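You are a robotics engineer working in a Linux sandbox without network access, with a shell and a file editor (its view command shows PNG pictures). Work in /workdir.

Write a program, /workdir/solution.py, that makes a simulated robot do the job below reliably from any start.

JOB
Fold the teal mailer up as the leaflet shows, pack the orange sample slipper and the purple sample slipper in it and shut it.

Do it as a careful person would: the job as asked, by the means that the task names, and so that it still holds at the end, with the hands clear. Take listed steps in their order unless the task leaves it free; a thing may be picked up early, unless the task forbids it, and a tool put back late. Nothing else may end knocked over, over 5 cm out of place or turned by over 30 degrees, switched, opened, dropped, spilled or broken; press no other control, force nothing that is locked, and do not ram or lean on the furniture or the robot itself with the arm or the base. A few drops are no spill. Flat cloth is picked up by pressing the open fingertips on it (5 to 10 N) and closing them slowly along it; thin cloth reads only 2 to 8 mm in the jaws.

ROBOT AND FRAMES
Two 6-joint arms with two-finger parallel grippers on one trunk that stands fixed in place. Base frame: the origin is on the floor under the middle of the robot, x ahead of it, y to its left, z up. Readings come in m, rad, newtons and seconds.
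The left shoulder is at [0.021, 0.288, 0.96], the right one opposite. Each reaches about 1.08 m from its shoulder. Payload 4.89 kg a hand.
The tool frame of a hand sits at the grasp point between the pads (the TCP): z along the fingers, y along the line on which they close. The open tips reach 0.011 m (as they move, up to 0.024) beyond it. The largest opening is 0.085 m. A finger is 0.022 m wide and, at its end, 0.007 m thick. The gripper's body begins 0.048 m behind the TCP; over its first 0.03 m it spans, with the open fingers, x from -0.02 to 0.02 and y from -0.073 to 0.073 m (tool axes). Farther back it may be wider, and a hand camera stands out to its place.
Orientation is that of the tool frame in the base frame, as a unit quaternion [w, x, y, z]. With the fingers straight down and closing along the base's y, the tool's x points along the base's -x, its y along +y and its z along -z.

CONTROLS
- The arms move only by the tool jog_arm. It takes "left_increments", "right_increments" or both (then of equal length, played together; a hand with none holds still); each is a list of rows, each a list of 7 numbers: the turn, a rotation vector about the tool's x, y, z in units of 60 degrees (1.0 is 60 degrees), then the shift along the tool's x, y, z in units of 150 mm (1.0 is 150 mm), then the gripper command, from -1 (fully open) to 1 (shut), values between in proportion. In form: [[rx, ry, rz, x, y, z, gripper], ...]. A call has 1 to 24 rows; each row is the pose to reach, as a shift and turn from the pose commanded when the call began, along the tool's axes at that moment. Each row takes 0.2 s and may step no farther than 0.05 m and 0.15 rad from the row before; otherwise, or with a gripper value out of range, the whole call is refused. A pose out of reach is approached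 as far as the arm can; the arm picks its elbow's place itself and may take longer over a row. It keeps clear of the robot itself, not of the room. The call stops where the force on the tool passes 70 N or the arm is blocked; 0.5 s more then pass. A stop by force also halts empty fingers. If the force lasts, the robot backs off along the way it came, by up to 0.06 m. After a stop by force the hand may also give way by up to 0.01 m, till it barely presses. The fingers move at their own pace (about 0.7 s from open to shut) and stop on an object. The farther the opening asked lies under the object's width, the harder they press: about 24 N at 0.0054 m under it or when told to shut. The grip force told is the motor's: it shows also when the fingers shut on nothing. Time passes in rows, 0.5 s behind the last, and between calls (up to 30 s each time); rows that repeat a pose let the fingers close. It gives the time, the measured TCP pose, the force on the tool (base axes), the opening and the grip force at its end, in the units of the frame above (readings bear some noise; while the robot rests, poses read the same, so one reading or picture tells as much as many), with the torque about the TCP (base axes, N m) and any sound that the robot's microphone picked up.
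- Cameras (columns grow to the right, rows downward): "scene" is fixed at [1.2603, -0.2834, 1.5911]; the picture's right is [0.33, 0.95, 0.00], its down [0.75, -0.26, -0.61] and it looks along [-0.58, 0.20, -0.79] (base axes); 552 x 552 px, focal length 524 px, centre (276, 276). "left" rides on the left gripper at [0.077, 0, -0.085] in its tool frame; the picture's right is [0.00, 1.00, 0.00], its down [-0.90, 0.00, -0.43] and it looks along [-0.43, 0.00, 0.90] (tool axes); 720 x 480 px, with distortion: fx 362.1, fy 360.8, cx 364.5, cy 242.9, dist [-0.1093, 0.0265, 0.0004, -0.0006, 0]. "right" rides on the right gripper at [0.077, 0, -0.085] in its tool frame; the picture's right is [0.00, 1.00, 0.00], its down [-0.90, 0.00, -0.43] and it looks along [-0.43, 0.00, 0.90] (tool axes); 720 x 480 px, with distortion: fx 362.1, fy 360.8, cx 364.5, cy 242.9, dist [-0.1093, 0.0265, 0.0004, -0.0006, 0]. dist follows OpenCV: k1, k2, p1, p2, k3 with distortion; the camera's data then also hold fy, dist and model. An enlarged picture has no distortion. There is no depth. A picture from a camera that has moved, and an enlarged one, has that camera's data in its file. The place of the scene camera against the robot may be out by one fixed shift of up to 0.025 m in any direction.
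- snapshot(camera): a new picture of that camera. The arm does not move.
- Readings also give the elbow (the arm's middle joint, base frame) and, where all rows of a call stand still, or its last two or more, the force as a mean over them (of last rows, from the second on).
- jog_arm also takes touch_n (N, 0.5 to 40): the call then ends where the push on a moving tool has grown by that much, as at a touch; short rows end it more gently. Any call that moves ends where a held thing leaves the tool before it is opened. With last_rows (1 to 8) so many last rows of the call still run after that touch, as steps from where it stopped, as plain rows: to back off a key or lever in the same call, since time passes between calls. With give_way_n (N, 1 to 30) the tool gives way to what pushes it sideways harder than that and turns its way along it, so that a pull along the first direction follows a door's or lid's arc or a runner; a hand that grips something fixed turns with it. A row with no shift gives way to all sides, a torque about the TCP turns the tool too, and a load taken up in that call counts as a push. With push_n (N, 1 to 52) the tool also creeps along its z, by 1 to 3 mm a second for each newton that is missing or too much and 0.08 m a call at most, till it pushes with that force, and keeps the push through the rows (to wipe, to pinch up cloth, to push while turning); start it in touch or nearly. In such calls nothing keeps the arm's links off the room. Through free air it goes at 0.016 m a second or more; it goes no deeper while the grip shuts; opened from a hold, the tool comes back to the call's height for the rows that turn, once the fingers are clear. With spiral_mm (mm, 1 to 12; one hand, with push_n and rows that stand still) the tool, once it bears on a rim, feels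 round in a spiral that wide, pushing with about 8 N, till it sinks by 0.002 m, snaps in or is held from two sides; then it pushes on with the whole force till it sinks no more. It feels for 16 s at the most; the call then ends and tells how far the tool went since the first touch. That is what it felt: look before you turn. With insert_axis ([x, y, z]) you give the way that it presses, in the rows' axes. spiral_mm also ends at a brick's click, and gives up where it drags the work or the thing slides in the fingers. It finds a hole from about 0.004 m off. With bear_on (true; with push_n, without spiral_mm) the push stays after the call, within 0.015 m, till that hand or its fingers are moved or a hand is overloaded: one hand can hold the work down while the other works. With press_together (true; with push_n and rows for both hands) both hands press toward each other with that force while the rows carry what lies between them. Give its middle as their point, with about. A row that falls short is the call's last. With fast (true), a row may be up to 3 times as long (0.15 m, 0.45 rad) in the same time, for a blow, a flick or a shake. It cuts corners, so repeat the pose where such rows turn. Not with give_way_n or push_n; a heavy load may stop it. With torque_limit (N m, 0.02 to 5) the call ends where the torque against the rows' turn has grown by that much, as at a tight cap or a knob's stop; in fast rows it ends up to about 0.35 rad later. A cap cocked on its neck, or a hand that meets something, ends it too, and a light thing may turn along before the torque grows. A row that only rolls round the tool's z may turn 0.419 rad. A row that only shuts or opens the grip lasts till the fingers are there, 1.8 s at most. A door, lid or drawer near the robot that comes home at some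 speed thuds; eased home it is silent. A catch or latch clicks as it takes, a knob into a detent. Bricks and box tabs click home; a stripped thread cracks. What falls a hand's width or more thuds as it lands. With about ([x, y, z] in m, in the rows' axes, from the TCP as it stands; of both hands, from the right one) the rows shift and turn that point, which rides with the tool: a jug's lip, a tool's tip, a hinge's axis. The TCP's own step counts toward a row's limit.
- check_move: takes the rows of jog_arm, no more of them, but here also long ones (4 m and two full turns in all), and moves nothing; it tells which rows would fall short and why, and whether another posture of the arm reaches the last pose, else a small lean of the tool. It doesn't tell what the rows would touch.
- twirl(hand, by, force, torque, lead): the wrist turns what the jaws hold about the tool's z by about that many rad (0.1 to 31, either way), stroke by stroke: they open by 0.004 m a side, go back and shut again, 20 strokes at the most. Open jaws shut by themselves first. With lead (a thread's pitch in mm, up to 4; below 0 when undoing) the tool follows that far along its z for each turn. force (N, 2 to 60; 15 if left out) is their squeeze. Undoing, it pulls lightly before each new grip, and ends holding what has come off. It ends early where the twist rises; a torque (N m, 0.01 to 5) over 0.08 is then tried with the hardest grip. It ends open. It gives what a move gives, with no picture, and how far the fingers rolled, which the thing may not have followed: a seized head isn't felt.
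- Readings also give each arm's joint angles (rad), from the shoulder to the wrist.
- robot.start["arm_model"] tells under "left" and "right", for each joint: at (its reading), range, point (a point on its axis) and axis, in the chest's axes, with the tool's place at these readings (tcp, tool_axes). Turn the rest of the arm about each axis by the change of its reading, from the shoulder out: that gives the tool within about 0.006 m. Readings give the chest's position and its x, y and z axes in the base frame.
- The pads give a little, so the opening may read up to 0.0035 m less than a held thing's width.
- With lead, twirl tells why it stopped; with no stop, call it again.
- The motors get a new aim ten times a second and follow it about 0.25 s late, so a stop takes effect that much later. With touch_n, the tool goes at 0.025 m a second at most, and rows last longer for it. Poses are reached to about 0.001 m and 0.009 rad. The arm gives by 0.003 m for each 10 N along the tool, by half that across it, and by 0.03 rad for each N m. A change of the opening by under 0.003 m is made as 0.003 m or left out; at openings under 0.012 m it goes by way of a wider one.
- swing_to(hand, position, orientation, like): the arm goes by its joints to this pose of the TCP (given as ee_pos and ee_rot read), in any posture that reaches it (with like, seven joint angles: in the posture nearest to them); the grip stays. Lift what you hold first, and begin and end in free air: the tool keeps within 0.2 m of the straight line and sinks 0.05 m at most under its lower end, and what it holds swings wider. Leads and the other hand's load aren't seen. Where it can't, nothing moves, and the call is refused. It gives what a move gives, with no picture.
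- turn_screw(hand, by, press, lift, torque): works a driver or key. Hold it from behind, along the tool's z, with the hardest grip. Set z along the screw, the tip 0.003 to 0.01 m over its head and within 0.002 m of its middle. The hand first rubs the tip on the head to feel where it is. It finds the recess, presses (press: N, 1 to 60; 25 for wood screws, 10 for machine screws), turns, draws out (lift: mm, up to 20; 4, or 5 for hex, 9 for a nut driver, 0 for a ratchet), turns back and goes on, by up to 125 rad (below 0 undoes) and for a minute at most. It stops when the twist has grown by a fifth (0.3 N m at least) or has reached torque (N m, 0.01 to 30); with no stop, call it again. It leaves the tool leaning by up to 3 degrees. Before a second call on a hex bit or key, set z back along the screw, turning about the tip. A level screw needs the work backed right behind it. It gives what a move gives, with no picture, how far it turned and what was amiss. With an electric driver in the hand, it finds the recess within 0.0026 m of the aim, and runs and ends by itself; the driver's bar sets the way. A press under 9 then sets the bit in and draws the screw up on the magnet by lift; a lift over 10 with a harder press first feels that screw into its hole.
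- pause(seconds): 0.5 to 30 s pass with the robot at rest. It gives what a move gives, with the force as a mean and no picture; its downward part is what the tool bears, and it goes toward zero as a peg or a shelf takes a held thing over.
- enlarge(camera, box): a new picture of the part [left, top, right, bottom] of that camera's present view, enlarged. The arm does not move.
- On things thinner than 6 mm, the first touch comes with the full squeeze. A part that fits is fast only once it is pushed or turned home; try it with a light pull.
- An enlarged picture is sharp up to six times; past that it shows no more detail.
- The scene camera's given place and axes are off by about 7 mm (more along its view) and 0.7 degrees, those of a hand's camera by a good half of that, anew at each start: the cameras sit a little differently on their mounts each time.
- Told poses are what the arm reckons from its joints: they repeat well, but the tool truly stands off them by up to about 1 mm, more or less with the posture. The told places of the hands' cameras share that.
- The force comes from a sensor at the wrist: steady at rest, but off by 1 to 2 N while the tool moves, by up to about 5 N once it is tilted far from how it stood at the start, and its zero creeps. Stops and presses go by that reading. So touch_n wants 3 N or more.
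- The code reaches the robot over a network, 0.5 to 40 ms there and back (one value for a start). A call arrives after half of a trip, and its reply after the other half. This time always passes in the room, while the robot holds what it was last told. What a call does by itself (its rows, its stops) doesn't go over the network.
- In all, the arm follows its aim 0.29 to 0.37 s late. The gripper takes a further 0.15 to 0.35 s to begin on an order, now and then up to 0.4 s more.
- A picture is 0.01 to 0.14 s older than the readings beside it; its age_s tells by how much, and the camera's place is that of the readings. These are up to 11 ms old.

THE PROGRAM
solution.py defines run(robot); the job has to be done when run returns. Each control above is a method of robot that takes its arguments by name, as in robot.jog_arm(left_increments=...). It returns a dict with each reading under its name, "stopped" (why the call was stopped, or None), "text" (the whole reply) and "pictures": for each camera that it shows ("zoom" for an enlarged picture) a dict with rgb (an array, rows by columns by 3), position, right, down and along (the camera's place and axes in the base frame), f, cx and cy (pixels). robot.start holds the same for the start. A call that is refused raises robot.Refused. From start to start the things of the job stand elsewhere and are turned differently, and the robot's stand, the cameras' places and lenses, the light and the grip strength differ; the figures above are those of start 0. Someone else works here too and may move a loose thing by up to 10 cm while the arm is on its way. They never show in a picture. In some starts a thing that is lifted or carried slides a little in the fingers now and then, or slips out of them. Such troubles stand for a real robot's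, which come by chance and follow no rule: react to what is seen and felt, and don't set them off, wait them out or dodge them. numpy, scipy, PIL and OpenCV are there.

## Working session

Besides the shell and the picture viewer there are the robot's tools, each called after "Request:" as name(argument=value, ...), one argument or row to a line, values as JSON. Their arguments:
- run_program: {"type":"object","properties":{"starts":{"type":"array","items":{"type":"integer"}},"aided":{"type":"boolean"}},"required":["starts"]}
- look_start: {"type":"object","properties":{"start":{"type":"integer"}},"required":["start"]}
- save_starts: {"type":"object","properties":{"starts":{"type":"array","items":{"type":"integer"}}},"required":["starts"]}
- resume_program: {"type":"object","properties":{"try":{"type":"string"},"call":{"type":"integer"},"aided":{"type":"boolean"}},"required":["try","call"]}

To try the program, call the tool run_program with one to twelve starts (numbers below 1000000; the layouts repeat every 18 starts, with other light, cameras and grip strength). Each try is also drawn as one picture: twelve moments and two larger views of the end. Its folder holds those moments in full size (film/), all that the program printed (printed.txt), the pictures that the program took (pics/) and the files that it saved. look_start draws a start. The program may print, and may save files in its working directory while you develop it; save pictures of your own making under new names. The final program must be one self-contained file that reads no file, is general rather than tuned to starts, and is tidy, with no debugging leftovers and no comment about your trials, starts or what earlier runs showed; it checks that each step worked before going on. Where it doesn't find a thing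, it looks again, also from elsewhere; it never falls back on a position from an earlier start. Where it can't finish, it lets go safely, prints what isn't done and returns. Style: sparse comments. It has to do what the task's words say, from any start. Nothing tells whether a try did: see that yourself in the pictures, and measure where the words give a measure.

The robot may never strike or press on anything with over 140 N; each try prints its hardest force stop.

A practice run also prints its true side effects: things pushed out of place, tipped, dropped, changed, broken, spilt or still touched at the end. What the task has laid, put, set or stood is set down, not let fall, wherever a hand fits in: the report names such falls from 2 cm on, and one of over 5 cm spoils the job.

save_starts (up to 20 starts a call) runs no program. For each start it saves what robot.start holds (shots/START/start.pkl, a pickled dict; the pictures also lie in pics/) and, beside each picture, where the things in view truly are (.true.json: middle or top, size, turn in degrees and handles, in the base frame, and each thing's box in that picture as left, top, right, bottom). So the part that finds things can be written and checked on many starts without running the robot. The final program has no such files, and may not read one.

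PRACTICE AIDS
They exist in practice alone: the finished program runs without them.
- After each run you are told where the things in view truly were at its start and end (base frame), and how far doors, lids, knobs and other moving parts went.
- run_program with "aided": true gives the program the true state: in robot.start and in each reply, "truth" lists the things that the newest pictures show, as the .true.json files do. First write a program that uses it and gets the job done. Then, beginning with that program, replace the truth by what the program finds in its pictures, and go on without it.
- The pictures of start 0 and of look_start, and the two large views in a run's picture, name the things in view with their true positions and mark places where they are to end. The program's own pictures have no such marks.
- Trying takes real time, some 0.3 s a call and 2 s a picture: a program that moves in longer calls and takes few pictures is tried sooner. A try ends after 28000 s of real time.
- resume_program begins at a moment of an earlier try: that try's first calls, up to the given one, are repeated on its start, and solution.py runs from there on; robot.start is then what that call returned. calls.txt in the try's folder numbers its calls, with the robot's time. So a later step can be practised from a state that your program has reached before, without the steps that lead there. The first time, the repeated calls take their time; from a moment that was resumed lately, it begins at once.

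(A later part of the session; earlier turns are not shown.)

View /workdir/pics/t.png

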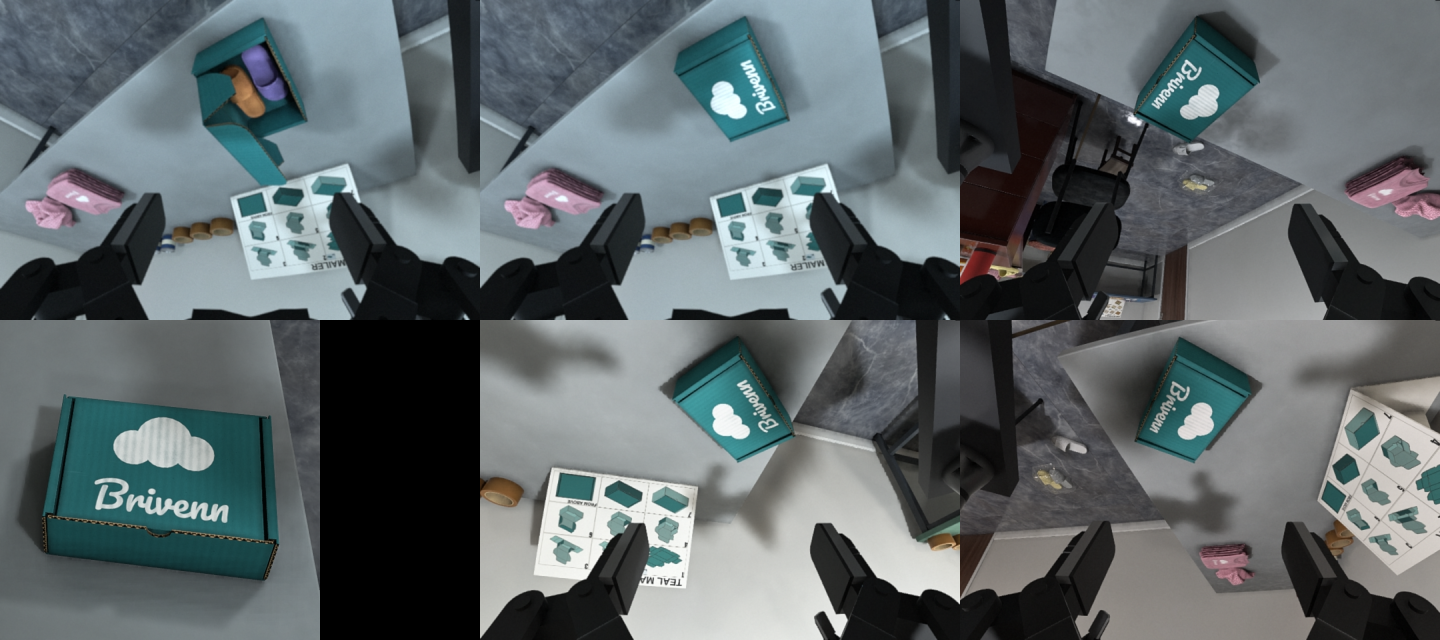

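Request:
run_program(
  starts=[212,213,214,215,216,217,230,231,232,233,234,235],
)

```text
start 212: the program ran to its end; ended at 744 s after 438 calls; force stops 0; side effects: none; picture: runs/087_start212/film.png
truly, at the start (base frame, m): teal mailer middle [0.732, 0.121, 0.741], turned 14.0 degrees; orange sample slipper middle [0.388, 0.255, 0.761], turned 83.0 degrees; teal mailer inside top [0.731, 0.125, 0.743], turned 14.0 degrees; purple sample slipper middle [1.028, 0.281, 0.761], turned -6.0 degrees; teal mailer left front ear middle [0.632, -0.006, 0.741], turned to -0.0 degrees (shut 90.0, open 0.0); teal mailer left inner wall middle [0.534, 0.072, 0.741], turned to 0.0 degrees (shut 90.0, open 0.0); teal mailer left wall top middle [0.568, 0.08, 0.741], turned to 0.0 degrees (shut 90.0, open 0.0); mailer leaflet middle [0.715, 0.627, 0.873], turned 3.0 degrees; teal mailer left outer wall middle [0.603, 0.089, 0.741], turned to 0.0 degrees (shut 90.0, open 0.0); teal mailer tuck flap middle [0.662, 0.406, 0.741], turned to -0.0 degrees (shut 90.0, open 0.0); teal mailer lid middle [0.684, 0.314, 0.741], turned to -0.0 degrees (shut 90.0, open 0.0); teal mailer front wall middle [0.756, 0.024, 0.741], turned to 0.0 degrees (shut 90.0, open 0.0); teal mailer right lid wing middle [0.795, 0.343, 0.741], turned to 0.0 degrees (shut 90.0, open 0.0); teal mailer left lid wing middle [0.574, 0.288, 0.741], turned to 0.0 degrees (shut 90.0, open 0.0); teal mailer left back ear middle [0.584, 0.186, 0.741], turned to 0.0 degrees (shut 90.0, open 0.0); teal mailer back wall middle [0.708, 0.218, 0.741], turned to -0.0 degrees (shut 90.0, open 0.0)
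truly, at the end (base frame, m): teal mailer middle [0.473, 0.092, 0.741], turned -90.0 degrees; teal mailer right wall top middle [0.473, -0.006, 0.806], turned to 91.6 degrees (shut 90.0, open 0.0); teal mailer left wall top middle [0.474, 0.19, 0.806], turned to 92.4 degrees (shut 90.0, open 0.0); teal mailer right lid wing middle [0.473, 0.003, 0.78], turned to 91.0 degrees (shut 90.0, open 0.0); teal mailer right outer wall middle [0.473, -0.009, 0.774], turned to 89.6 degrees (shut 90.0, open 0.0); teal mailer right inner wall middle [0.473, -0.002, 0.774], turned to 87.7 degrees (shut 90.0, open 0.0); teal mailer left lid wing middle [0.474, 0.181, 0.78], turned to 90.8 degrees (shut 90.0, open 0.0); teal mailer left outer wall middle [0.474, 0.193, 0.774], turned to 89.6 degrees (shut 90.0, open 0.0); teal mailer lid middle [0.474, 0.092, 0.804], turned to 91.0 degrees (shut 90.0, open 0.0); teal mailer left inner wall middle [0.474, 0.186, 0.774], turned to 86.9 degrees (shut 90.0, open 0.0); teal mailer right back ear middle [0.509, -0.006, 0.772], turned to 89.6 degrees (shut 90.0, open 0.0); teal mailer front wall middle [0.406, 0.093, 0.774], turned to 89.3 degrees (shut 90.0, open 0.0); teal mailer tuck flap middle [0.409, 0.092, 0.773], turned to 88.6 degrees (shut 90.0, open 0.0); teal mailer back wall middle [0.54, 0.092, 0.774], turned to 91.0 degrees (shut 90.0, open 0.0)
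truly, parts that move: teal mailer left front ear turns from 90 (shut) to 0 (open) degrees: -0 at the start, -78.9 to 168.9 on the way, 89.6 at the end; teal mailer left inner wall turns from 90 (shut) to 0 (open) degrees: 0 at the start, 0 to 108.4 on the way, 86.9 at the end; teal mailer left wall top turns from 90 (shut) to 0 (open) degrees: 0 at the start, 0 to 99.3 on the way, 92.4 at the end; teal mailer left outer wall turns from 90 (shut) to 0 (open) degrees: 0 at the start, -0.1 to 90.4 on the way, 89.6 at the end; teal mailer tuck flap turns from 90 (shut) to 0 (open) degrees: -0 at the start, -0 to 113.3 on the way, 88.6 at the end; teal mailer lid turns from 90 (shut) to 0 (open) degrees: -0 at the start, -10 to 91 on the way, 91 at the end; teal mailer front wall turns from 90 (shut) to 0 (open) degrees: 0 at the start, 0 to 162.1 on the way, 89.3 at the end; teal mailer right lid wing turns from 90 (shut) to 0 (open) degrees: 0 at the start, 0 to 172 on the way, 91 at the end
The mailer is folded, packed and shut.

start 213: the program ran to its end; ended at 933 s after 515 calls; force stops 0; side effects: none; picture: runs/087_start213/film.png
truly, at the start (base frame, m): teal mailer middle [0.729, 0.195, 0.741], turned 35.0 degrees; orange sample slipper middle [0.405, 0.159, 0.761], turned 123.0 degrees; teal mailer inside top [0.727, 0.198, 0.743], turned 35.0 degrees; purple sample slipper middle [1.037, 0.318, 0.761], turned -74.0 degrees; mailer leaflet middle [0.652, 0.613, 0.873], turned 4.0 degrees; teal mailer left inner wall middle [0.562, 0.077, 0.741], turned to 0.0 degrees (shut 90.0, open 0.0); teal mailer left wall top middle [0.591, 0.098, 0.741], turned to 0.0 degrees (shut 90.0, open 0.0); teal mailer left front ear middle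 [0.681, 0.041, 0.741], turned to -0.0 degrees (shut 90.0, open 0.0); teal mailer left outer wall middle [0.62, 0.118, 0.741], turned to 0.0 degrees (shut 90.0, open 0.0); teal mailer tuck flap middle [0.561, 0.435, 0.741], turned to -0.0 degrees (shut 90.0, open 0.0); teal mailer left back ear middle [0.568, 0.202, 0.741], turned to 0.0 degrees (shut 90.0, open 0.0); teal mailer right lid wing middle [0.708, 0.424, 0.741], turned to 0.0 degrees (shut 90.0, open 0.0); teal mailer lid middle [0.615, 0.357, 0.741], turned to -0.0 degrees (shut 90.0, open 0.0); teal mailer front wall middle [0.787, 0.113, 0.741], turned to 0.0 degrees (shut 90.0, open 0.0); teal mailer left lid wing middle [0.521, 0.293, 0.741], turned to 0.0 degrees (shut 90.0, open 0.0); teal mailer back wall middle [0.672, 0.277, 0.741], turned to -0.0 degrees (shut 90.0, open 0.0)
truly, at the end (base frame, m): teal mailer middle [0.443, 0.105, 0.741], turned -90.0 degrees; teal mailer left wall top middle [0.443, 0.203, 0.806], turned to 92.5 degrees (shut 90.0, open 0.0); teal mailer right wall top middle [0.442, 0.008, 0.806], turned to 91.4 degrees (shut 90.0, open 0.0); teal mailer left lid wing middle [0.443, 0.195, 0.78], turned to 90.9 degrees (shut 90.0, open 0.0); teal mailer right lid wing middle [0.442, 0.016, 0.78], turned to 91.0 degrees (shut 90.0, open 0.0); teal mailer left outer wall middle [0.443, 0.206, 0.774], turned to 89.6 degrees (shut 90.0, open 0.0); teal mailer right outer wall middle [0.442, 0.004, 0.774], turned to 89.6 degrees (shut 90.0, open 0.0); teal mailer left inner wall middle [0.443, 0.199, 0.774], turned to 86.9 degrees (shut 90.0, open 0.0); teal mailer right inner wall middle [0.442, 0.012, 0.774], turned to 87.9 degrees (shut 90.0, open 0.0); teal mailer lid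 middle [0.443, 0.105, 0.804], turned to 91.1 degrees (shut 90.0, open 0.0); teal mailer front wall middle [0.375, 0.106, 0.774], turned to 89.3 degrees (shut 90.0, open 0.0); teal mailer tuck flap middle [0.378, 0.106, 0.773], turned to 88.5 degrees (shut 90.0, open 0.0); teal mailer back wall middle [0.51, 0.105, 0.774], turned to 91.0 degrees (shut 90.0, open 0.0)
truly, parts that move: teal mailer left inner wall turns from 90 (shut) to 0 (open) degrees: 0 at the start, 0 to 110.7 on the way, 86.9 at the end; teal mailer left wall top turns from 90 (shut) to 0 (open) degrees: 0 at the start, 0 to 98.6 on the way, 92.5 at the end; teal mailer left front ear turns from 90 (shut) to 0 (open) degrees: -0 at the start, -78.9 to 168.2 on the way, 89.6 at the end; teal mailer left outer wall turns from 90 (shut) to 0 (open) degrees: 0 at the start, -0.1 to 90.4 on the way, 89.6 at the end; teal mailer tuck flap turns from 90 (shut) to 0 (open) degrees: -0 at the start, -0 to 113.7 on the way, 88.5 at the end; teal mailer left back ear turns from 90 (shut) to 0 (open) degrees: 0 at the start, -69.8 to 167.3 on the way, 89.6 at the end; teal mailer right lid wing turns from 90 (shut) to 0 (open) degrees: 0 at the start, 0 to 172 on the way, 91 at the end; teal mailer lid turns from 90 (shut) to 0 (open) degrees: -0 at the start, -10.6 to 91.1 on the way, 91.1 at the end
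The mailer is folded, packed and shut.

start 214: the program ran to its end; ended at 760 s after 441 calls; force stops 0; side effects: none; picture: runs/087_start214/film.png
truly, at the start (base frame, m): teal mailer middle [0.693, -0.048, 0.741], turned 56.0 degrees; orange sample slipper middle [0.363, 0.027, 0.761], turned -125.0 degrees; teal mailer inside top [0.69, -0.046, 0.743], turned 56.0 degrees; purple sample slipper middle [0.947, -0.03, 0.761], turned -10.0 degrees; teal mailer left inner wall middle [0.578, -0.218, 0.741], turned to 0.0 degrees (shut 90.0, open 0.0); teal mailer left wall top middle [0.598, -0.188, 0.741], turned to 0.0 degrees (shut 90.0, open 0.0); teal mailer left outer wall middle [0.618, -0.159, 0.741], turned to 0.0 degrees (shut 90.0, open 0.0); teal mailer left front ear middle [0.703, -0.21, 0.741], turned to -0.0 degrees (shut 90.0, open 0.0); teal mailer left back ear middle [0.54, -0.099, 0.741], turned to 0.0 degrees (shut 90.0, open 0.0); mailer leaflet middle [0.765, 0.386, 0.873], turned -3.0 degrees; teal mailer front wall middle [0.776, -0.104, 0.741], turned to 0.0 degrees (shut 90.0, open 0.0); teal mailer right lid wing middle [0.592, 0.158, 0.741], turned to 0.0 degrees (shut 90.0, open 0.0); teal mailer left lid wing middle [0.464, -0.03, 0.741], turned to 0.0 degrees (shut 90.0, open 0.0); teal mailer back wall middle [0.61, 0.008, 0.741], turned to -0.0 degrees (shut 90.0, open 0.0); teal mailer right back ear middle [0.684, 0.113, 0.741], turned to 0.0 degrees (shut 90.0, open 0.0); teal mailer tuck flap middle [0.451, 0.117, 0.741], turned to 0.0 degrees (shut 90.0, open 0.0)
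truly, at the end (base frame, m): teal mailer middle [0.473, -0.082, 0.741], turned -99.0 degrees; teal mailer right wall top middle [0.458, -0.178, 0.806], turned to 93.3 degrees (shut 90.0, open 0.0); teal mailer left wall top middle [0.489, 0.015, 0.806], turned to 90.8 degrees (shut 90.0, open 0.0); teal mailer right lid wing middle [0.459, -0.17, 0.78], turned to 90.6 degrees (shut 90.0, open 0.0); teal mailer left lid wing middle [0.487, 0.007, 0.78], turned to 89.4 degrees (shut 90.0, open 0.0); teal mailer right outer wall middle [0.458, -0.182, 0.774], turned to 89.6 degrees (shut 90.0, open 0.0); teal mailer right inner wall middle [0.459, -0.175, 0.774], turned to 86.1 degrees (shut 90.0, open 0.0); teal mailer left outer wall middle [0.489, 0.018, 0.774], turned to 89.6 degrees (shut 90.0, open 0.0); teal mailer left inner wall middle [0.488, 0.011, 0.774], turned to 88.6 degrees (shut 90.0, open 0.0); teal mailer lid middle [0.474, -0.082, 0.804], turned to 91.0 degrees (shut 90.0, open 0.0); teal mailer front wall middle [0.406, -0.071, 0.774], turned to 89.3 degrees (shut 90.0, open 0.0); teal mailer tuck flap middle [0.409, -0.072, 0.773], turned to 88.6 degrees (shut 90.0, open 0.0); teal mailer back wall middle [0.54, -0.092, 0.774], turned to 91.0 degrees (shut 90.0, open 0.0)
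truly, parts that move: teal mailer left inner wall turns from 90 (shut) to 0 (open) degrees: 0 at the start, 0 to 108.9 on the way, 88.6 at the end; teal mailer left wall top turns from 90 (shut) to 0 (open) degrees: 0 at the start, 0 to 99.3 on the way, 90.8 at the end; teal mailer left outer wall turns from 90 (shut) to 0 (open) degrees: 0 at the start, -0.1 to 90.4 on the way, 89.6 at the end; teal mailer left front ear turns from 90 (shut) to 0 (open) degrees: -0 at the start, -78.9 to 168.3 on the way, 89.6 at the end; teal mailer left back ear turns from 90 (shut) to 0 (open) degrees: 0 at the start, -71.9 to 166.4 on the way, 89.6 at the end; teal mailer front wall turns from 90 (shut) to 0 (open) degrees: 0 at the start, 0 to 161.9 on the way, 89.3 at the end; teal mailer right lid wing turns from 90 (shut) to 0 (open) degrees: 0 at the start, 0 to 171.4 on the way, 90.6 at the end; teal mailer left lid wing turns from 90 (shut) to 0 (open) degrees: 0 at the start, 0 to 169.7 on the way, 89.4 at the end
The mailer is folded, packed and shut.

start 215: the program ran to its end; ended at 845 s after 477 calls; force stops 0; side effects: none; picture: runs/087_start215/film.png
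truly, at the start (base frame, m): teal mailer middle [0.802, -0.006, 0.741], turned 41.0 degrees; orange sample slipper middle [0.399, -0.01, 0.761], turned -145.0 degrees; teal mailer inside top [0.799, -0.003, 0.743], turned 41.0 degrees; purple sample slipper middle [1.039, -0.03, 0.761], turned -7.0 degrees; mailer leaflet middle [0.719, 0.472, 0.873], turned 1.0 degrees; teal mailer right lid wing middle [0.757, 0.22, 0.741], turned to 0.0 degrees (shut 90.0, open 0.0); teal mailer tuck flap middle [0.61, 0.216, 0.741], turned to -0.0 degrees (shut 90.0, open 0.0); teal mailer lid middle [0.672, 0.144, 0.741], turned to 0.0 degrees (shut 90.0, open 0.0); teal mailer right back ear middle [0.834, 0.152, 0.741], turned to 0.0 degrees (shut 90.0, open 0.0); teal mailer left inner wall middle [0.647, -0.14, 0.741], turned to 0.0 degrees (shut 90.0, open 0.0); teal mailer back wall middle [0.736, 0.07, 0.741], turned to -0.0 degrees (shut 90.0, open 0.0); teal mailer left wall top middle [0.673, -0.117, 0.741], turned to 0.0 degrees (shut 90.0, open 0.0); teal mailer left front ear middle [0.769, -0.164, 0.741], turned to -0.0 degrees (shut 90.0, open 0.0); teal mailer left outer wall middle [0.701, -0.093, 0.741], turned to 0.0 degrees (shut 90.0, open 0.0); teal mailer left lid wing middle [0.585, 0.071, 0.741], turned to 0.0 degrees (shut 90.0, open 0.0); teal mailer right outer wall middle [0.903, 0.081, 0.741], turned to 0.0 degrees (shut 90.0, open 0.0)
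truly, at the end (base frame, m): teal mailer middle [0.458, 0.002, 0.741], turned -88.0 degrees; teal mailer left wall top middle [0.455, 0.1, 0.806], turned to 90.8 degrees (shut 90.0, open 0.0); teal mailer right wall top middle [0.462, -0.095, 0.806], turned to 90.8 degrees (shut 90.0, open 0.0); teal mailer right lid wing middle [0.462, -0.087, 0.78], turned to 91.1 degrees (shut 90.0, open 0.0); teal mailer left lid wing middle [0.455, 0.091, 0.78], turned to 91.2 degrees (shut 90.0, open 0.0); teal mailer left outer wall middle [0.454, 0.103, 0.774], turned to 89.6 degrees (shut 90.0, open 0.0); teal mailer right outer wall middle [0.462, -0.099, 0.774], turned to 89.6 degrees (shut 90.0, open 0.0); teal mailer right inner wall middle [0.462, -0.092, 0.774], turned to 88.5 degrees (shut 90.0, open 0.0); teal mailer left inner wall middle [0.455, 0.096, 0.774], turned to 88.6 degrees (shut 90.0, open 0.0); teal mailer lid middle [0.459, 0.002, 0.804], turned to 91.1 degrees (shut 90.0, open 0.0); teal mailer right back ear middle [0.499, -0.094, 0.772], turned to 89.6 degrees (shut 90.0, open 0.0); teal mailer front wall middle [0.39, 0.0, 0.774], turned to 89.3 degrees (shut 90.0, open 0.0); teal mailer tuck flap middle [0.394, 0.0, 0.773], turned to 88.5 degrees (shut 90.0, open 0.0); teal mailer back wall middle [0.525, 0.005, 0.774], turned to 90.9 degrees (shut 90.0, open 0.0)
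truly, parts that move: teal mailer right lid wing turns from 90 (shut) to 0 (open) degrees: 0 at the start, 0 to 172 on the way, 91.1 at the end; teal mailer tuck flap turns from 90 (shut) to 0 (open) degrees: -0 at the start, -0 to 115.5 on the way, 88.5 at the end; teal mailer lid turns from 90 (shut) to 0 (open) degrees: 0 at the start, -11.6 to 91.1 on the way, 91.1 at the end; teal mailer right back ear turns from 90 (shut) to 0 (open) degrees: 0 at the start, -71.9 to 166.1 on the way, 89.6 at the end; teal mailer left inner wall turns from 90 (shut) to 0 (open) degrees: 0 at the start, 0 to 110.7 on the way, 88.6 at the end; teal mailer back wall turns from 90 (shut) to 0 (open) degrees: -0 at the start, -0 to 161.7 on the way, 90.9 at the end; teal mailer left wall top turns from 90 (shut) to 0 (open) degrees: 0 at the start, 0 to 99.3 on the way, 90.8 at the end; teal mailer left front ear turns from 90 (shut) to 0 (open) degrees: -0 at the start, -78.9 to 169.4 on the way, 89.6 at the end
The mailer is folded, packed and shut.

start 216: the program ran to its end; ended at 801 s after 456 calls; force stops 0; side effects: none; picture: runs/087_start216/film.png
truly, at the start (base frame, m): teal mailer middle [0.65, -0.1, 0.741], turned -15.0 degrees; orange sample slipper middle [0.401, 0.082, 0.761], turned -14.0 degrees; teal mailer inside top [0.651, -0.096, 0.743], turned -15.0 degrees; purple sample slipper middle [1.005, -0.209, 0.761], turned -27.0 degrees; teal mailer left lid wing middle [0.592, 0.123, 0.741], turned to 0.0 degrees (shut 90.0, open 0.0); teal mailer lid middle [0.701, 0.092, 0.741], turned to -0.0 degrees (shut 90.0, open 0.0); teal mailer tuck flap middle [0.726, 0.184, 0.741], turned to -0.0 degrees (shut 90.0, open 0.0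); mailer leaflet middle [0.7, 0.367, 0.873], turned -6.0 degrees; teal mailer back wall middle [0.676, -0.003, 0.741], turned to -0.0 degrees (shut 90.0, open 0.0); teal mailer left back ear middle [0.552, 0.029, 0.741], turned to 0.0 degrees (shut 90.0, open 0.0); teal mailer right lid wing middle [0.812, 0.064, 0.741], turned to 0.0 degrees (shut 90.0, open 0.0); teal mailer right back ear middle [0.799, -0.037, 0.741], turned to 0.0 degrees (shut 90.0, open 0.0); teal mailer front wall middle [0.624, -0.196, 0.741], turned to 0.0 degrees (shut 90.0, open 0.0); teal mailer left outer wall middle [0.521, -0.065, 0.741], turned to 0.0 degrees (shut 90.0, open 0.0); teal mailer left wall top middle [0.486, -0.056, 0.741], turned to 0.0 degrees (shut 90.0, open 0.0); teal mailer left front ear middle [0.501, -0.162, 0.741], turned to -0.0 degrees (shut 90.0, open 0.0)
truly, at the end (base frame, m): teal mailer middle [0.464, -0.088, 0.741], turned -98.0 degrees; teal mailer right wall top middle [0.45, -0.185, 0.806], turned to 93.7 degrees (shut 90.0, open 0.0); teal mailer left wall top middle [0.477, 0.009, 0.806], turned to 90.7 degrees (shut 90.0, open 0.0); teal mailer right lid wing middle [0.451, -0.177, 0.78], turned to 90.3 degrees (shut 90.0, open 0.0); teal mailer left lid wing middle [0.476, 0.0, 0.78], turned to 91.1 degrees (shut 90.0, open 0.0); teal mailer right outer wall middle [0.45, -0.188, 0.774], turned to 89.6 degrees (shut 90.0, open 0.0); teal mailer left outer wall middle [0.478, 0.012, 0.774], turned to 89.6 degrees (shut 90.0, open 0.0); teal mailer right inner wall middle [0.451, -0.181, 0.774], turned to 85.7 degrees (shut 90.0, open 0.0); teal mailer left inner wall middle [0.477, 0.005, 0.774], turned to 88.7 degrees (shut 90.0, open 0.0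); teal mailer lid middle [0.464, -0.088, 0.804], turned to 91.0 degrees (shut 90.0, open 0.0); teal mailer right back ear middle [0.487, -0.19, 0.772], turned to 89.6 degrees (shut 90.0, open 0.0); teal mailer front wall middle [0.397, -0.079, 0.774], turned to 89.3 degrees (shut 90.0, open 0.0); teal mailer tuck flap middle [0.4, -0.079, 0.773], turned to 88.7 degrees (shut 90.0, open 0.0); teal mailer back wall middle [0.53, -0.097, 0.774], turned to 91.0 degrees (shut 90.0, open 0.0)
truly, parts that move: teal mailer left lid wing turns from 90 (shut) to 0 (open) degrees: 0 at the start, 0 to 172 on the way, 91.1 at the end; teal mailer lid turns from 90 (shut) to 0 (open) degrees: -0 at the start, -12.1 to 91 on the way, 91 at the end; teal mailer tuck flap turns from 90 (shut) to 0 (open) degrees: -0 at the start, -0 to 116.2 on the way, 88.7 at the end; teal mailer back wall turns from 90 (shut) to 0 (open) degrees: -0 at the start, -0 to 162 on the way, 91 at the end; teal mailer left back ear turns from 90 (shut) to 0 (open) degrees: 0 at the start, -73.5 to 166.8 on the way, 89.6 at the end; teal mailer right lid wing turns from 90 (shut) to 0 (open) degrees: 0 at the start, 0 to 171.7 on the way, 90.3 at the end; teal mailer right back ear turns from 90 (shut) to 0 (open) degrees: 0 at the start, -73.5 to 165 on the way, 89.6 at the end; teal mailer front wall turns from 90 (shut) to 0 (open) degrees: 0 at the start, 0 to 162.1 on the way, 89.3 at the end
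The mailer is folded, packed and shut.

start 217: the program ran to its end; ended at 908 s after 533 calls; force stops 0; side effects: none; picture: runs/087_start217/film.png
truly, at the start (base frame, m): teal mailer middle [0.662, -0.501, 0.741], turned -53.0 degrees; orange sample slipper middle [0.421, -0.221, 0.761], turned 97.0 degrees; teal mailer inside top [0.666, -0.498, 0.743], turned -53.0 degrees; purple sample slipper middle [0.932, -0.678, 0.761], turned 154.0 degrees; teal mailer front wall middle [0.583, -0.561, 0.741], turned to 0.0 degrees (shut 90.0, open 0.0); teal mailer left front ear middle [0.506, -0.459, 0.741], turned to -0.0 degrees (shut 90.0, open 0.0); teal mailer right front ear middle [0.661, -0.662, 0.741], turned to -0.0 degrees (shut 90.0, open 0.0); teal mailer left outer wall middle [0.582, -0.394, 0.741], turned to 0.0 degrees (shut 90.0, open 0.0); teal mailer right outer wall middle [0.743, -0.607, 0.741], turned to 0.0 degrees (shut 90.0, open 0.0); teal mailer left wall top middle [0.56, -0.366, 0.741], turned to 0.0 degrees (shut 90.0, open 0.0); teal mailer right wall top middle [0.765, -0.635, 0.741], turned to 0.0 degrees (shut 90.0, open 0.0); teal mailer left inner wall middle [0.539, -0.338, 0.741], turned to 0.0 degrees (shut 90.0, open 0.0); teal mailer right inner wall middle [0.786, -0.663, 0.741], turned to 0.0 degrees (shut 90.0, open 0.0)
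truly, at the end (base frame, m): teal mailer middle [0.523, -0.192, 0.741], turned -110.0 degrees; teal mailer right wall top middle [0.49, -0.283, 0.806], turned to 90.9 degrees (shut 90.0, open 0.0); teal mailer left wall top middle [0.557, -0.1, 0.807], turned to 89.9 degrees (shut 90.0, open 0.0); teal mailer right lid wing middle [0.493, -0.276, 0.78], turned to 90.3 degrees (shut 90.0, open 0.0); teal mailer right outer wall middle [0.489, -0.287, 0.774], turned to 89.6 degrees (shut 90.0, open 0.0); teal mailer right inner wall middle [0.491, -0.28, 0.774], turned to 88.4 degrees (shut 90.0, open 0.0); teal mailer left lid wing middle [0.554, -0.108, 0.78], turned to 90.8 degrees (shut 90.0, open 0.0); teal mailer lid middle [0.524, -0.192, 0.804], turned to 91.0 degrees (shut 90.0, open 0.0); teal mailer left outer wall middle [0.558, -0.097, 0.774], turned to 89.6 degrees (shut 90.0, open 0.0); teal mailer left inner wall middle [0.556, -0.103, 0.774], turned to 89.5 degrees (shut 90.0, open 0.0); teal mailer front wall middle [0.46, -0.168, 0.774], turned to 89.3 degrees (shut 90.0, open 0.0); teal mailer tuck flap middle [0.462, -0.169, 0.773], turned to 88.6 degrees (shut 90.0, open 0.0); teal mailer back wall middle [0.586, -0.215, 0.774], turned to 91.0 degrees (shut 90.0, open 0.0)
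truly, parts that move: teal mailer front wall turns from 90 (shut) to 0 (open) degrees: 0 at the start, 0 to 162.2 on the way, 89.3 at the end; teal mailer left front ear turns from 90 (shut) to 0 (open) degrees: -0 at the start, -78.9 to 169.5 on the way, 89.6 at the end; teal mailer right front ear turns from 90 (shut) to 0 (open) degrees: -0 at the start, -78.9 to 168.9 on the way, 89.6 at the end; teal mailer left outer wall turns from 90 (shut) to 0 (open) degrees: 0 at the start, -0.1 to 90.4 on the way, 89.6 at the end; teal mailer right outer wall turns from 90 (shut) to 0 (open) degrees: 0 at the start, 0 to 90.4 on the way, 89.6 at the end; teal mailer left wall top turns from 90 (shut) to 0 (open) degrees: 0 at the start, 0 to 98.8 on the way, 89.9 at the end; teal mailer right wall top turns from 90 (shut) to 0 (open) degrees: 0 at the start, 0 to 99.4 on the way, 90.9 at the end; teal mailer left inner wall turns from 90 (shut) to 0 (open) degrees: 0 at the start, 0 to 107.5 on the way, 89.5 at the end
folding the front wall: a move was stopped (stopped in row 19 (right hand): the held thing left the tool; the commanded pose is now the measured one)
The mailer is folded, packed and shut.

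start 230: the program ran to its end; ended at 766 s after 434 calls; force stops 0; side effects: none; picture: runs/087_start230/film.png
truly, at the start (base frame, m): teal mailer middle [0.732, 0.121, 0.741], turned 14.0 degrees; orange sample slipper middle [0.388, 0.255, 0.761], turned 83.0 degrees; teal mailer inside top [0.731, 0.125, 0.743], turned 14.0 degrees; purple sample slipper middle [1.028, 0.281, 0.761], turned -6.0 degrees; teal mailer tuck flap middle [0.662, 0.405, 0.741], turned to -0.0 degrees (shut 90.0, open 0.0); mailer leaflet middle [0.715, 0.627, 0.873], turned 3.0 degrees; teal mailer left lid wing middle [0.574, 0.287, 0.741], turned to 0.0 degrees (shut 90.0, open 0.0); teal mailer left front ear middle [0.632, -0.006, 0.741], turned to -0.0 degrees (shut 90.0, open 0.0); teal mailer lid middle [0.685, 0.313, 0.741], turned to -0.0 degrees (shut 90.0, open 0.0); teal mailer left inner wall middle [0.534, 0.071, 0.741], turned to 0.0 degrees (shut 90.0, open 0.0); teal mailer left wall top middle [0.568, 0.08, 0.741], turned to 0.0 degrees (shut 90.0, open 0.0); teal mailer left outer wall middle [0.603, 0.089, 0.741], turned to 0.0 degrees (shut 90.0, open 0.0); teal mailer left back ear middle [0.585, 0.186, 0.741], turned to 0.0 degrees (shut 90.0, open 0.0); teal mailer front wall middle [0.756, 0.024, 0.741], turned to 0.0 degrees (shut 90.0, open 0.0); teal mailer right lid wing middle [0.795, 0.342, 0.741], turned to 0.0 degrees (shut 90.0, open 0.0); teal mailer back wall middle [0.708, 0.218, 0.741], turned to -0.0 degrees (shut 90.0, open 0.0)
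truly, at the end (base frame, m): teal mailer middle [0.468, 0.092, 0.741], turned -91.0 degrees; teal mailer right wall top middle [0.466, -0.005, 0.806], turned to 91.3 degrees (shut 90.0, open 0.0); teal mailer left wall top middle [0.469, 0.19, 0.806], turned to 91.6 degrees (shut 90.0, open 0.0); teal mailer right lid wing middle [0.466, 0.003, 0.78], turned to 90.9 degrees (shut 90.0, open 0.0); teal mailer right outer wall middle [0.466, -0.009, 0.774], turned to 89.6 degrees (shut 90.0, open 0.0); teal mailer left lid wing middle [0.469, 0.182, 0.78], turned to 89.8 degrees (shut 90.0, open 0.0); teal mailer right inner wall middle [0.466, -0.002, 0.774], turned to 88.1 degrees (shut 90.0, open 0.0); teal mailer left outer wall middle [0.469, 0.193, 0.774], turned to 89.6 degrees (shut 90.0, open 0.0); teal mailer lid middle [0.468, 0.092, 0.804], turned to 91.0 degrees (shut 90.0, open 0.0); teal mailer left inner wall middle [0.469, 0.186, 0.774], turned to 87.7 degrees (shut 90.0, open 0.0); teal mailer right back ear middle [0.502, -0.006, 0.772], turned to 89.6 degrees (shut 90.0, open 0.0); teal mailer front wall middle [0.4, 0.093, 0.774], turned to 89.3 degrees (shut 90.0, open 0.0); teal mailer tuck flap middle [0.403, 0.093, 0.773], turned to 88.6 degrees (shut 90.0, open 0.0); teal mailer back wall middle [0.534, 0.091, 0.774], turned to 91.0 degrees (shut 90.0, open 0.0)
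truly, parts that move: teal mailer tuck flap turns from 90 (shut) to 0 (open) degrees: -0 at the start, -0 to 115 on the way, 88.6 at the end; teal mailer left lid wing turns from 90 (shut) to 0 (open) degrees: 0 at the start, 0 to 171.4 on the way, 89.8 at the end; teal mailer left front ear turns from 90 (shut) to 0 (open) degrees: -0 at the start, -78.9 to 168.7 on the way, 89.6 at the end; teal mailer lid turns from 90 (shut) to 0 (open) degrees: -0 at the start, -10.4 to 91 on the way, 91 at the end; teal mailer left inner wall turns from 90 (shut) to 0 (open) degrees: 0 at the start, 0 to 111.1 on the way, 87.7 at the end; teal mailer left wall top turns from 90 (shut) to 0 (open) degrees: 0 at the start, 0 to 99.5 on the way, 91.6 at the end; teal mailer left outer wall turns from 90 (shut) to 0 (open) degrees: 0 at the start, 0 to 90.4 on the way, 89.6 at the end; teal mailer left back ear turns from 90 (shut) to 0 (open) degrees: 0 at the start, -68.8 to 164.9 on the way, 89.6 at the end
The mailer is folded, packed and shut.

start 231: the program ran to its end; ended at 899 s after 502 calls; force stops 0; side effects: none; picture: runs/087_start231/film.png
truly, at the start (base frame, m): teal mailer middle [0.729, 0.195, 0.741], turned 35.0 degrees; orange sample slipper middle [0.405, 0.159, 0.761], turned 123.0 degrees; teal mailer inside top [0.727, 0.198, 0.743], turned 35.0 degrees; purple sample slipper middle [1.037, 0.318, 0.761], turned -74.0 degrees; mailer leaflet middle [0.652, 0.613, 0.873], turned 4.0 degrees; teal mailer left inner wall middle [0.562, 0.077, 0.741], turned to 0.0 degrees (shut 90.0, open 0.0); teal mailer left wall top middle [0.591, 0.098, 0.741], turned to 0.0 degrees (shut 90.0, open 0.0); teal mailer left front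 ear middle [0.681, 0.041, 0.741], turned to -0.0 degrees (shut 90.0, open 0.0); teal mailer tuck flap middle [0.561, 0.435, 0.741], turned to -0.0 degrees (shut 90.0, open 0.0); teal mailer left outer wall middle [0.62, 0.118, 0.741], turned to 0.0 degrees (shut 90.0, open 0.0); teal mailer right lid wing middle [0.708, 0.424, 0.741], turned to 0.0 degrees (shut 90.0, open 0.0); teal mailer lid middle [0.615, 0.357, 0.741], turned to -0.0 degrees (shut 90.0, open 0.0); teal mailer left back ear middle [0.568, 0.202, 0.741], turned to 0.0 degrees (shut 90.0, open 0.0); teal mailer left lid wing middle [0.521, 0.293, 0.741], turned to 0.0 degrees (shut 90.0, open 0.0); teal mailer front wall middle [0.787, 0.113, 0.741], turned to 0.0 degrees (shut 90.0, open 0.0); teal mailer right back ear middle [0.777, 0.349, 0.741], turned to 0.0 degrees (shut 90.0, open 0.0)
truly, at the end (base frame, m): teal mailer middle [0.435, 0.101, 0.741], turned -91.0 degrees; teal mailer left wall top middle [0.437, 0.198, 0.806], turned to 93.2 degrees (shut 90.0, open 0.0); teal mailer right wall top middle [0.432, 0.003, 0.806], turned to 91.5 degrees (shut 90.0, open 0.0); teal mailer left lid wing middle [0.436, 0.19, 0.78], turned to 89.7 degrees (shut 90.0, open 0.0); teal mailer right lid wing middle [0.433, 0.011, 0.78], turned to 90.5 degrees (shut 90.0, open 0.0); teal mailer left outer wall middle [0.437, 0.202, 0.774], turned to 89.6 degrees (shut 90.0, open 0.0); teal mailer right outer wall middle [0.432, 0.0, 0.774], turned to 89.6 degrees (shut 90.0, open 0.0); teal mailer left inner wall middle [0.437, 0.194, 0.774], turned to 86.2 degrees (shut 90.0, open 0.0); teal mailer right inner wall middle [0.432, 0.007, 0.774], turned to 87.9 degrees (shut 90.0, open 0.0); teal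 mailer lid middle [0.435, 0.1, 0.804], turned to 91.1 degrees (shut 90.0, open 0.0); teal mailer front wall middle [0.367, 0.102, 0.774], turned to 89.3 degrees (shut 90.0, open 0.0); teal mailer tuck flap middle [0.37, 0.102, 0.773], turned to 88.5 degrees (shut 90.0, open 0.0); teal mailer back wall middle [0.502, 0.099, 0.774], turned to 90.9 degrees (shut 90.0, open 0.0)
truly, parts that move: teal mailer left inner wall turns from 90 (shut) to 0 (open) degrees: 0 at the start, 0 to 110.2 on the way, 86.2 at the end; teal mailer left wall top turns from 90 (shut) to 0 (open) degrees: 0 at the start, 0 to 99.2 on the way, 93.2 at the end; teal mailer left front ear turns from 90 (shut) to 0 (open) degrees: -0 at the start, -78.9 to 171 on the way, 89.6 at the end; teal mailer tuck flap turns from 90 (shut) to 0 (open) degrees: -0 at the start, -0 to 112.2 on the way, 88.5 at the end; teal mailer left outer wall turns from 90 (shut) to 0 (open) degrees: 0 at the start, -0.1 to 90.4 on the way, 89.6 at the end; teal mailer right lid wing turns from 90 (shut) to 0 (open) degrees: 0 at the start, 0 to 171.8 on the way, 90.5 at the end; teal mailer lid turns from 90 (shut) to 0 (open) degrees: -0 at the start, -10.5 to 91.1 on the way, 91.1 at the end; teal mailer left back ear turns from 90 (shut) to 0 (open) degrees: 0 at the start, -68.5 to 164.4 on the way, 89.6 at the end
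The mailer is folded, packed and shut.

start 232: the program ran to its end; ended at 697 s after 413 calls; force stops 0; side effects: gift sample purple on the floor; gift sample purple was dropped, not set down; picture: runs/087_start232/film.png
truly, at the start (base frame, m): teal mailer middle [0.693, -0.048, 0.741], turned 56.0 degrees; orange sample slipper middle [0.363, 0.027, 0.761], turned -125.0 degrees; teal mailer inside top [0.69, -0.046, 0.743], turned 56.0 degrees; purple sample slipper middle [0.947, -0.03, 0.761], turned -10.0 degrees; mailer leaflet middle [0.765, 0.386, 0.873], turned -3.0 degrees; teal mailer left inner wall middle [0.578, -0.217, 0.741], turned to 0.0 degrees (shut 90.0, open 0.0); teal mailer left front ear middle [0.703, -0.209, 0.741], turned to -0.0 degrees (shut 90.0, open 0.0); teal mailer right lid wing middle [0.592, 0.158, 0.741], turned to 0.0 degrees (shut 90.0, open 0.0); teal mailer left wall top middle [0.598, -0.188, 0.741], turned to 0.0 degrees (shut 90.0, open 0.0); teal mailer right back ear middle [0.683, 0.113, 0.741], turned to 0.0 degrees (shut 90.0, open 0.0); teal mailer left outer wall middle [0.618, -0.159, 0.741], turned to 0.0 degrees (shut 90.0, open 0.0); teal mailer right inner wall middle [0.808, 0.121, 0.741], turned to 0.0 degrees (shut 90.0, open 0.0); teal mailer lid middle [0.529, 0.063, 0.741], turned to -0.0 degrees (shut 90.0, open 0.0); teal mailer right wall top middle [0.788, 0.092, 0.741], turned to 0.0 degrees (shut 90.0, open 0.0); teal mailer tuck flap middle [0.451, 0.117, 0.741], turned to 0.0 degrees (shut 90.0, open 0.0); teal mailer right outer wall middle [0.768, 0.062, 0.741], turned to 0.0 degrees (shut 90.0, open 0.0)
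truly, at the end (base frame, m): teal mailer middle [0.482, -0.028, 0.741], turned -91.0 degrees; orange sample slipper middle [0.513, -0.012, 0.764], turned -178.0 degrees; teal mailer inside top [0.486, -0.028, 0.743], turned -91.0 degrees; teal mailer tuck flap middle [0.551, -0.028, 0.967], turned to 1.1 degrees (shut 90.0, open 0.0); teal mailer right lid wing middle [0.549, -0.142, 0.874], turned to 1.0 degrees (shut 90.0, open 0.0); teal mailer left lid wing middle [0.552, 0.086, 0.874], turned to 0.2 degrees (shut 90.0, open 0.0); teal mailer lid middle [0.551, -0.028, 0.872], turned to 0.4 degrees (shut 90.0, open 0.0); teal mailer right wall top middle [0.481, -0.125, 0.806], turned to 92.6 degrees (shut 90.0, open 0.0); teal mailer left wall top middle [0.483, 0.07, 0.807], turned to 90.3 degrees (shut 90.0, open 0.0); teal mailer right outer wall middle [0.481, -0.129, 0.774], turned to 89.6 degrees (shut 90.0, open 0.0); teal mailer right inner wall middle [0.481, -0.122, 0.774], turned to 86.8 degrees (shut 90.0, open 0.0); teal mailer front wall middle [0.414, -0.027, 0.774], turned to 89.4 degrees (shut 90.0, open 0.0)
truly, parts that move: teal mailer left inner wall turns from 90 (shut) to 0 (open) degrees: 0 at the start, 0 to 110.7 on the way, 89 at the end; teal mailer left front ear turns from 90 (shut) to 0 (open) degrees: -0 at the start, -78.9 to 167.7 on the way, 89.6 at the end; teal mailer right lid wing turns from 90 (shut) to 0 (open) degrees: 0 at the start, 0 to 12.3 on the way, 1 at the end; teal mailer left wall top turns from 90 (shut) to 0 (open) degrees: 0 at the start, 0 to 99.4 on the way, 90.3 at the end; teal mailer right back ear turns from 90 (shut) to 0 (open) degrees: 0 at the start, -68.6 to 165.8 on the way, 89.6 at the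 end; teal mailer left outer wall turns from 90 (shut) to 0 (open) degrees: 0 at the start, 0 to 90.4 on the way, 89.6 at the end; teal mailer right inner wall turns from 90 (shut) to 0 (open) degrees: 0 at the start, 0 to 109.6 on the way, 86.8 at the end; teal mailer lid turns from 90 (shut) to 0 (open) degrees: -0 at the start, -10.4 to 11.2 on the way, 0.4 at the end
looking: a slipper cannot be found
looking: a slipper cannot be found
looking: a slipper cannot be found
Not done: packing the slippers, folding the left wing, folding the right wing, folding the tuck flap, shutting the lid

start 233: the program ran to its end; ended at 808 s after 479 calls; force stops 0; side effects: none; picture: runs/087_start233/film.png
truly, at the start (base frame, m): teal mailer middle [0.802, -0.006, 0.741], turned 41.0 degrees; orange sample slipper middle [0.399, -0.01, 0.761], turned -145.0 degrees; teal mailer inside top [0.799, -0.003, 0.743], turned 41.0 degrees; purple sample slipper middle [1.039, -0.03, 0.761], turned -7.0 degrees; teal mailer left inner wall middle [0.647, -0.14, 0.741], turned to 0.0 degrees (shut 90.0, open 0.0); teal mailer left wall top middle [0.673, -0.117, 0.741], turned to 0.0 degrees (shut 90.0, open 0.0); teal mailer left outer wall middle [0.701, -0.093, 0.741], turned to 0.0 degrees (shut 90.0, open 0.0); teal mailer left front ear middle [0.769, -0.164, 0.741], turned to -0.0 degrees (shut 90.0, open 0.0); teal mailer left back ear middle [0.64, -0.015, 0.741], turned to 0.0 degrees (shut 90.0, open 0.0); teal mailer tuck flap middle [0.61, 0.216, 0.741], turned to -0.0 degrees (shut 90.0, open 0.0); teal mailer left lid wing middle [0.585, 0.071, 0.741], turned to 0.0 degrees (shut 90.0, open 0.0); teal mailer lid middle [0.672,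 0.144, 0.741], turned to 0.0 degrees (shut 90.0, open 0.0); teal mailer front wall middle [0.867, -0.081, 0.741], turned to 0.0 degrees (shut 90.0, open 0.0); teal mailer back wall middle [0.736, 0.07, 0.741], turned to -0.0 degrees (shut 90.0, open 0.0); teal mailer right lid wing middle [0.757, 0.22, 0.741], turned to 0.0 degrees (shut 90.0, open 0.0); mailer leaflet middle [0.719, 0.472, 0.873], turned 1.0 degrees
truly, at the end (base frame, m): teal mailer middle [0.464, 0.005, 0.741], turned -89.0 degrees; teal mailer right wall top middle [0.465, -0.093, 0.806], turned to 91.7 degrees (shut 90.0, open 0.0); teal mailer left wall top middle [0.462, 0.102, 0.806], turned to 91.6 degrees (shut 90.0, open 0.0); teal mailer right lid wing middle [0.465, -0.085, 0.78], turned to 90.3 degrees (shut 90.0, open 0.0); teal mailer left lid wing middle [0.462, 0.094, 0.78], turned to 89.9 degrees (shut 90.0, open 0.0); teal mailer right outer wall middle [0.465, -0.096, 0.774], turned to 89.6 degrees (shut 90.0, open 0.0); teal mailer left outer wall middle [0.462, 0.106, 0.774], turned to 89.6 degrees (shut 90.0, open 0.0); teal mailer right inner wall middle [0.465, -0.089, 0.774], turned to 87.7 degrees (shut 90.0, open 0.0); teal mailer left inner wall middle [0.462, 0.099, 0.774], turned to 87.8 degrees (shut 90.0, open 0.0); teal mailer lid middle [0.464, 0.005, 0.804], turned to 91.1 degrees (shut 90.0, open 0.0); teal mailer right back ear middle [0.502, -0.092, 0.772], turned to 89.6 degrees (shut 90.0, open 0.0); teal mailer front wall middle [0.396, 0.004, 0.774], turned to 89.3 degrees (shut 90.0, open 0.0); teal mailer tuck flap middle [0.399, 0.004, 0.773], turned to 88.5 degrees (shut 90.0, open 0.0); teal mailer back wall middle [0.531, 0.006, 0.774], turned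 to 91.0 degrees (shut 90.0, open 0.0)
truly, parts that move: teal mailer left inner wall turns from 90 (shut) to 0 (open) degrees: 0 at the start, 0 to 110.5 on the way, 87.8 at the end; teal mailer left wall top turns from 90 (shut) to 0 (open) degrees: 0 at the start, 0 to 99.1 on the way, 91.6 at the end; teal mailer left outer wall turns from 90 (shut) to 0 (open) degrees: 0 at the start, -0.1 to 90.4 on the way, 89.6 at the end; teal mailer left front ear turns from 90 (shut) to 0 (open) degrees: -0 at the start, -78.9 to 165.8 on the way, 89.6 at the end; teal mailer left back ear turns from 90 (shut) to 0 (open) degrees: 0 at the start, -75.9 to 170.1 on the way, 89.6 at the end; teal mailer tuck flap turns from 90 (shut) to 0 (open) degrees: -0 at the start, -0 to 113.9 on the way, 88.5 at the end; teal mailer left lid wing turns from 90 (shut) to 0 (open) degrees: 0 at the start, 0 to 172 on the way, 89.9 at the end; teal mailer lid turns from 90 (shut) to 0 (open) degrees: 0 at the start, -13 to 91.1 on the way, 91.1 at the end
The mailer is folded, packed and shut.

start 234: the program ran to its end; ended at 976 s after 524 calls; force stops 0; side effects: none; picture: runs/087_start234/film.png
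truly, at the start (base frame, m): teal mailer middle [0.65, -0.1, 0.741], turned -15.0 degrees; orange sample slipper middle [0.401, 0.082, 0.761], turned -14.0 degrees; teal mailer inside top [0.651, -0.096, 0.743], turned -15.0 degrees; purple sample slipper middle [1.005, -0.209, 0.761], turned -27.0 degrees; mailer leaflet middle [0.7, 0.367, 0.873], turned -6.0 degrees; teal mailer left lid wing middle [0.592, 0.123, 0.741], turned to 0.0 degrees (shut 90.0, open 0.0); teal mailer tuck flap middle [0.726, 0.184, 0.741], turned to -0.0 degrees (shut 90.0, open 0.0); teal mailer front wall middle [0.624, -0.196, 0.741], turned to 0.0 degrees (shut 90.0, open 0.0); teal mailer lid middle [0.701, 0.092, 0.741], turned to -0.0 degrees (shut 90.0, open 0.0); teal mailer right front ear middle [0.748, -0.228, 0.741], turned to -0.0 degrees (shut 90.0, open 0.0); teal mailer left back ear middle [0.552, 0.029, 0.741], turned to 0.0 degrees (shut 90.0, open 0.0); teal mailer left front ear middle [0.501, -0.162, 0.741], turned to -0.0 degrees (shut 90.0, open 0.0); teal mailer back wall middle [0.676, -0.003, 0.741], turned to -0.0 degrees (shut 90.0, open 0.0); teal mailer right lid wing middle [0.812, 0.064, 0.741], turned to 0.0 degrees (shut 90.0, open 0.0); teal mailer right outer wall middle [0.779, -0.134, 0.741], turned to 0.0 degrees (shut 90.0, open 0.0); teal mailer right wall top middle [0.814, -0.143, 0.741], turned to 0.0 degrees (shut 90.0, open 0.0)
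truly, at the end (base frame, m): teal mailer middle [0.444, -0.091, 0.741], turned -98.0 degrees; teal mailer right wall top middle [0.429, -0.188, 0.806], turned to 91.3 degrees (shut 90.0, open 0.0); teal mailer left wall top middle [0.458, 0.005, 0.806], turned to 90.9 degrees (shut 90.0, open 0.0); teal mailer right lid wing middle [0.43, -0.18, 0.78], turned to 89.1 degrees (shut 90.0, open 0.0); teal mailer right outer wall middle [0.429, -0.191, 0.774], turned to 89.6 degrees (shut 90.0, open 0.0); teal mailer left lid wing middle [0.457, -0.003, 0.78], turned to 90.9 degrees (shut 90.0, open 0.0); teal mailer right inner wall middle [0.43, -0.184, 0.774], turned to 88.0 degrees (shut 90.0, open 0.0); teal mailer left outer wall middle [0.458, 0.009, 0.774], turned to 89.6 degrees (shut 90.0, open 0.0); teal mailer left inner wall middle [0.457, 0.001, 0.774], turned to 88.5 degrees (shut 90.0, open 0.0); teal mailer right back ear middle [0.466, -0.193, 0.772], turned to 89.6 degrees (shut 90.0, open 0.0); teal mailer lid middle [0.444, -0.091, 0.804], turned to 91.1 degrees (shut 90.0, open 0.0); teal mailer front wall middle [0.376, -0.081, 0.774], turned to 89.3 degrees (shut 90.0, open 0.0); teal mailer tuck flap middle [0.38, -0.082, 0.773], turned to 88.5 degrees (shut 90.0, open 0.0); teal mailer back wall middle [0.51, -0.101, 0.774], turned to 90.9 degrees (shut 90.0, open 0.0)
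truly, parts that move: teal mailer left lid wing turns from 90 (shut) to 0 (open) degrees: 0 at the start, 0 to 172 on the way, 90.9 at the end; teal mailer tuck flap turns from 90 (shut) to 0 (open) degrees: -0 at the start, -0 to 112.3 on the way, 88.5 at the end; teal mailer front wall turns from 90 (shut) to 0 (open) degrees: 0 at the start, 0 to 162.1 on the way, 89.3 at the end; teal mailer lid turns from 90 (shut) to 0 (open) degrees: -0 at the start, -12.8 to 91.1 on the way, 91.1 at the end; teal mailer right front ear turns from 90 (shut) to 0 (open) degrees: -0 at the start, -78.8 to 170.5 on the way, 89.6 at the end; teal mailer left back ear turns from 90 (shut) to 0 (open) degrees: 0 at the start, -75.3 to 165.5 on the way, 89.6 at the end; teal mailer left front ear turns from 90 (shut) to 0 (open) degrees: -0 at the start, -78.8 to 169.1 on the way, 89.6 at the end; teal mailer back wall turns from 90 (shut) to 0 (open) degrees: -0 at the start, -0 to 162.4 on the way, 90.9 at the end
The mailer is folded, packed and shut.

start 235: the program ran to its end; ended at 892 s after 519 calls; force stops 0; side effects: none; picture: runs/087_start235/film.png
truly, at the start (base frame, m): teal mailer middle [0.662, -0.501, 0.741], turned -53.0 degrees; orange sample slipper middle [0.421, -0.221, 0.761], turned 97.0 degrees; teal mailer inside top [0.666, -0.498, 0.743], turned -53.0 degrees; purple sample slipper middle [0.932, -0.678, 0.761], turned 154.0 degrees; teal mailer left front ear middle [0.506, -0.459, 0.741], turned to -0.0 degrees (shut 90.0, open 0.0); teal mailer left inner wall middle [0.539, -0.338, 0.741], turned to 0.0 degrees (shut 90.0, open 0.0); teal mailer left wall top middle [0.56, -0.366, 0.741], turned to 0.0 degrees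 (shut 90.0, open 0.0); teal mailer left outer wall middle [0.582, -0.394, 0.741], turned to 0.0 degrees (shut 90.0, open 0.0); teal mailer front wall middle [0.583, -0.561, 0.741], turned to 0.0 degrees (shut 90.0, open 0.0); teal mailer left back ear middle [0.664, -0.339, 0.741], turned to 0.0 degrees (shut 90.0, open 0.0)
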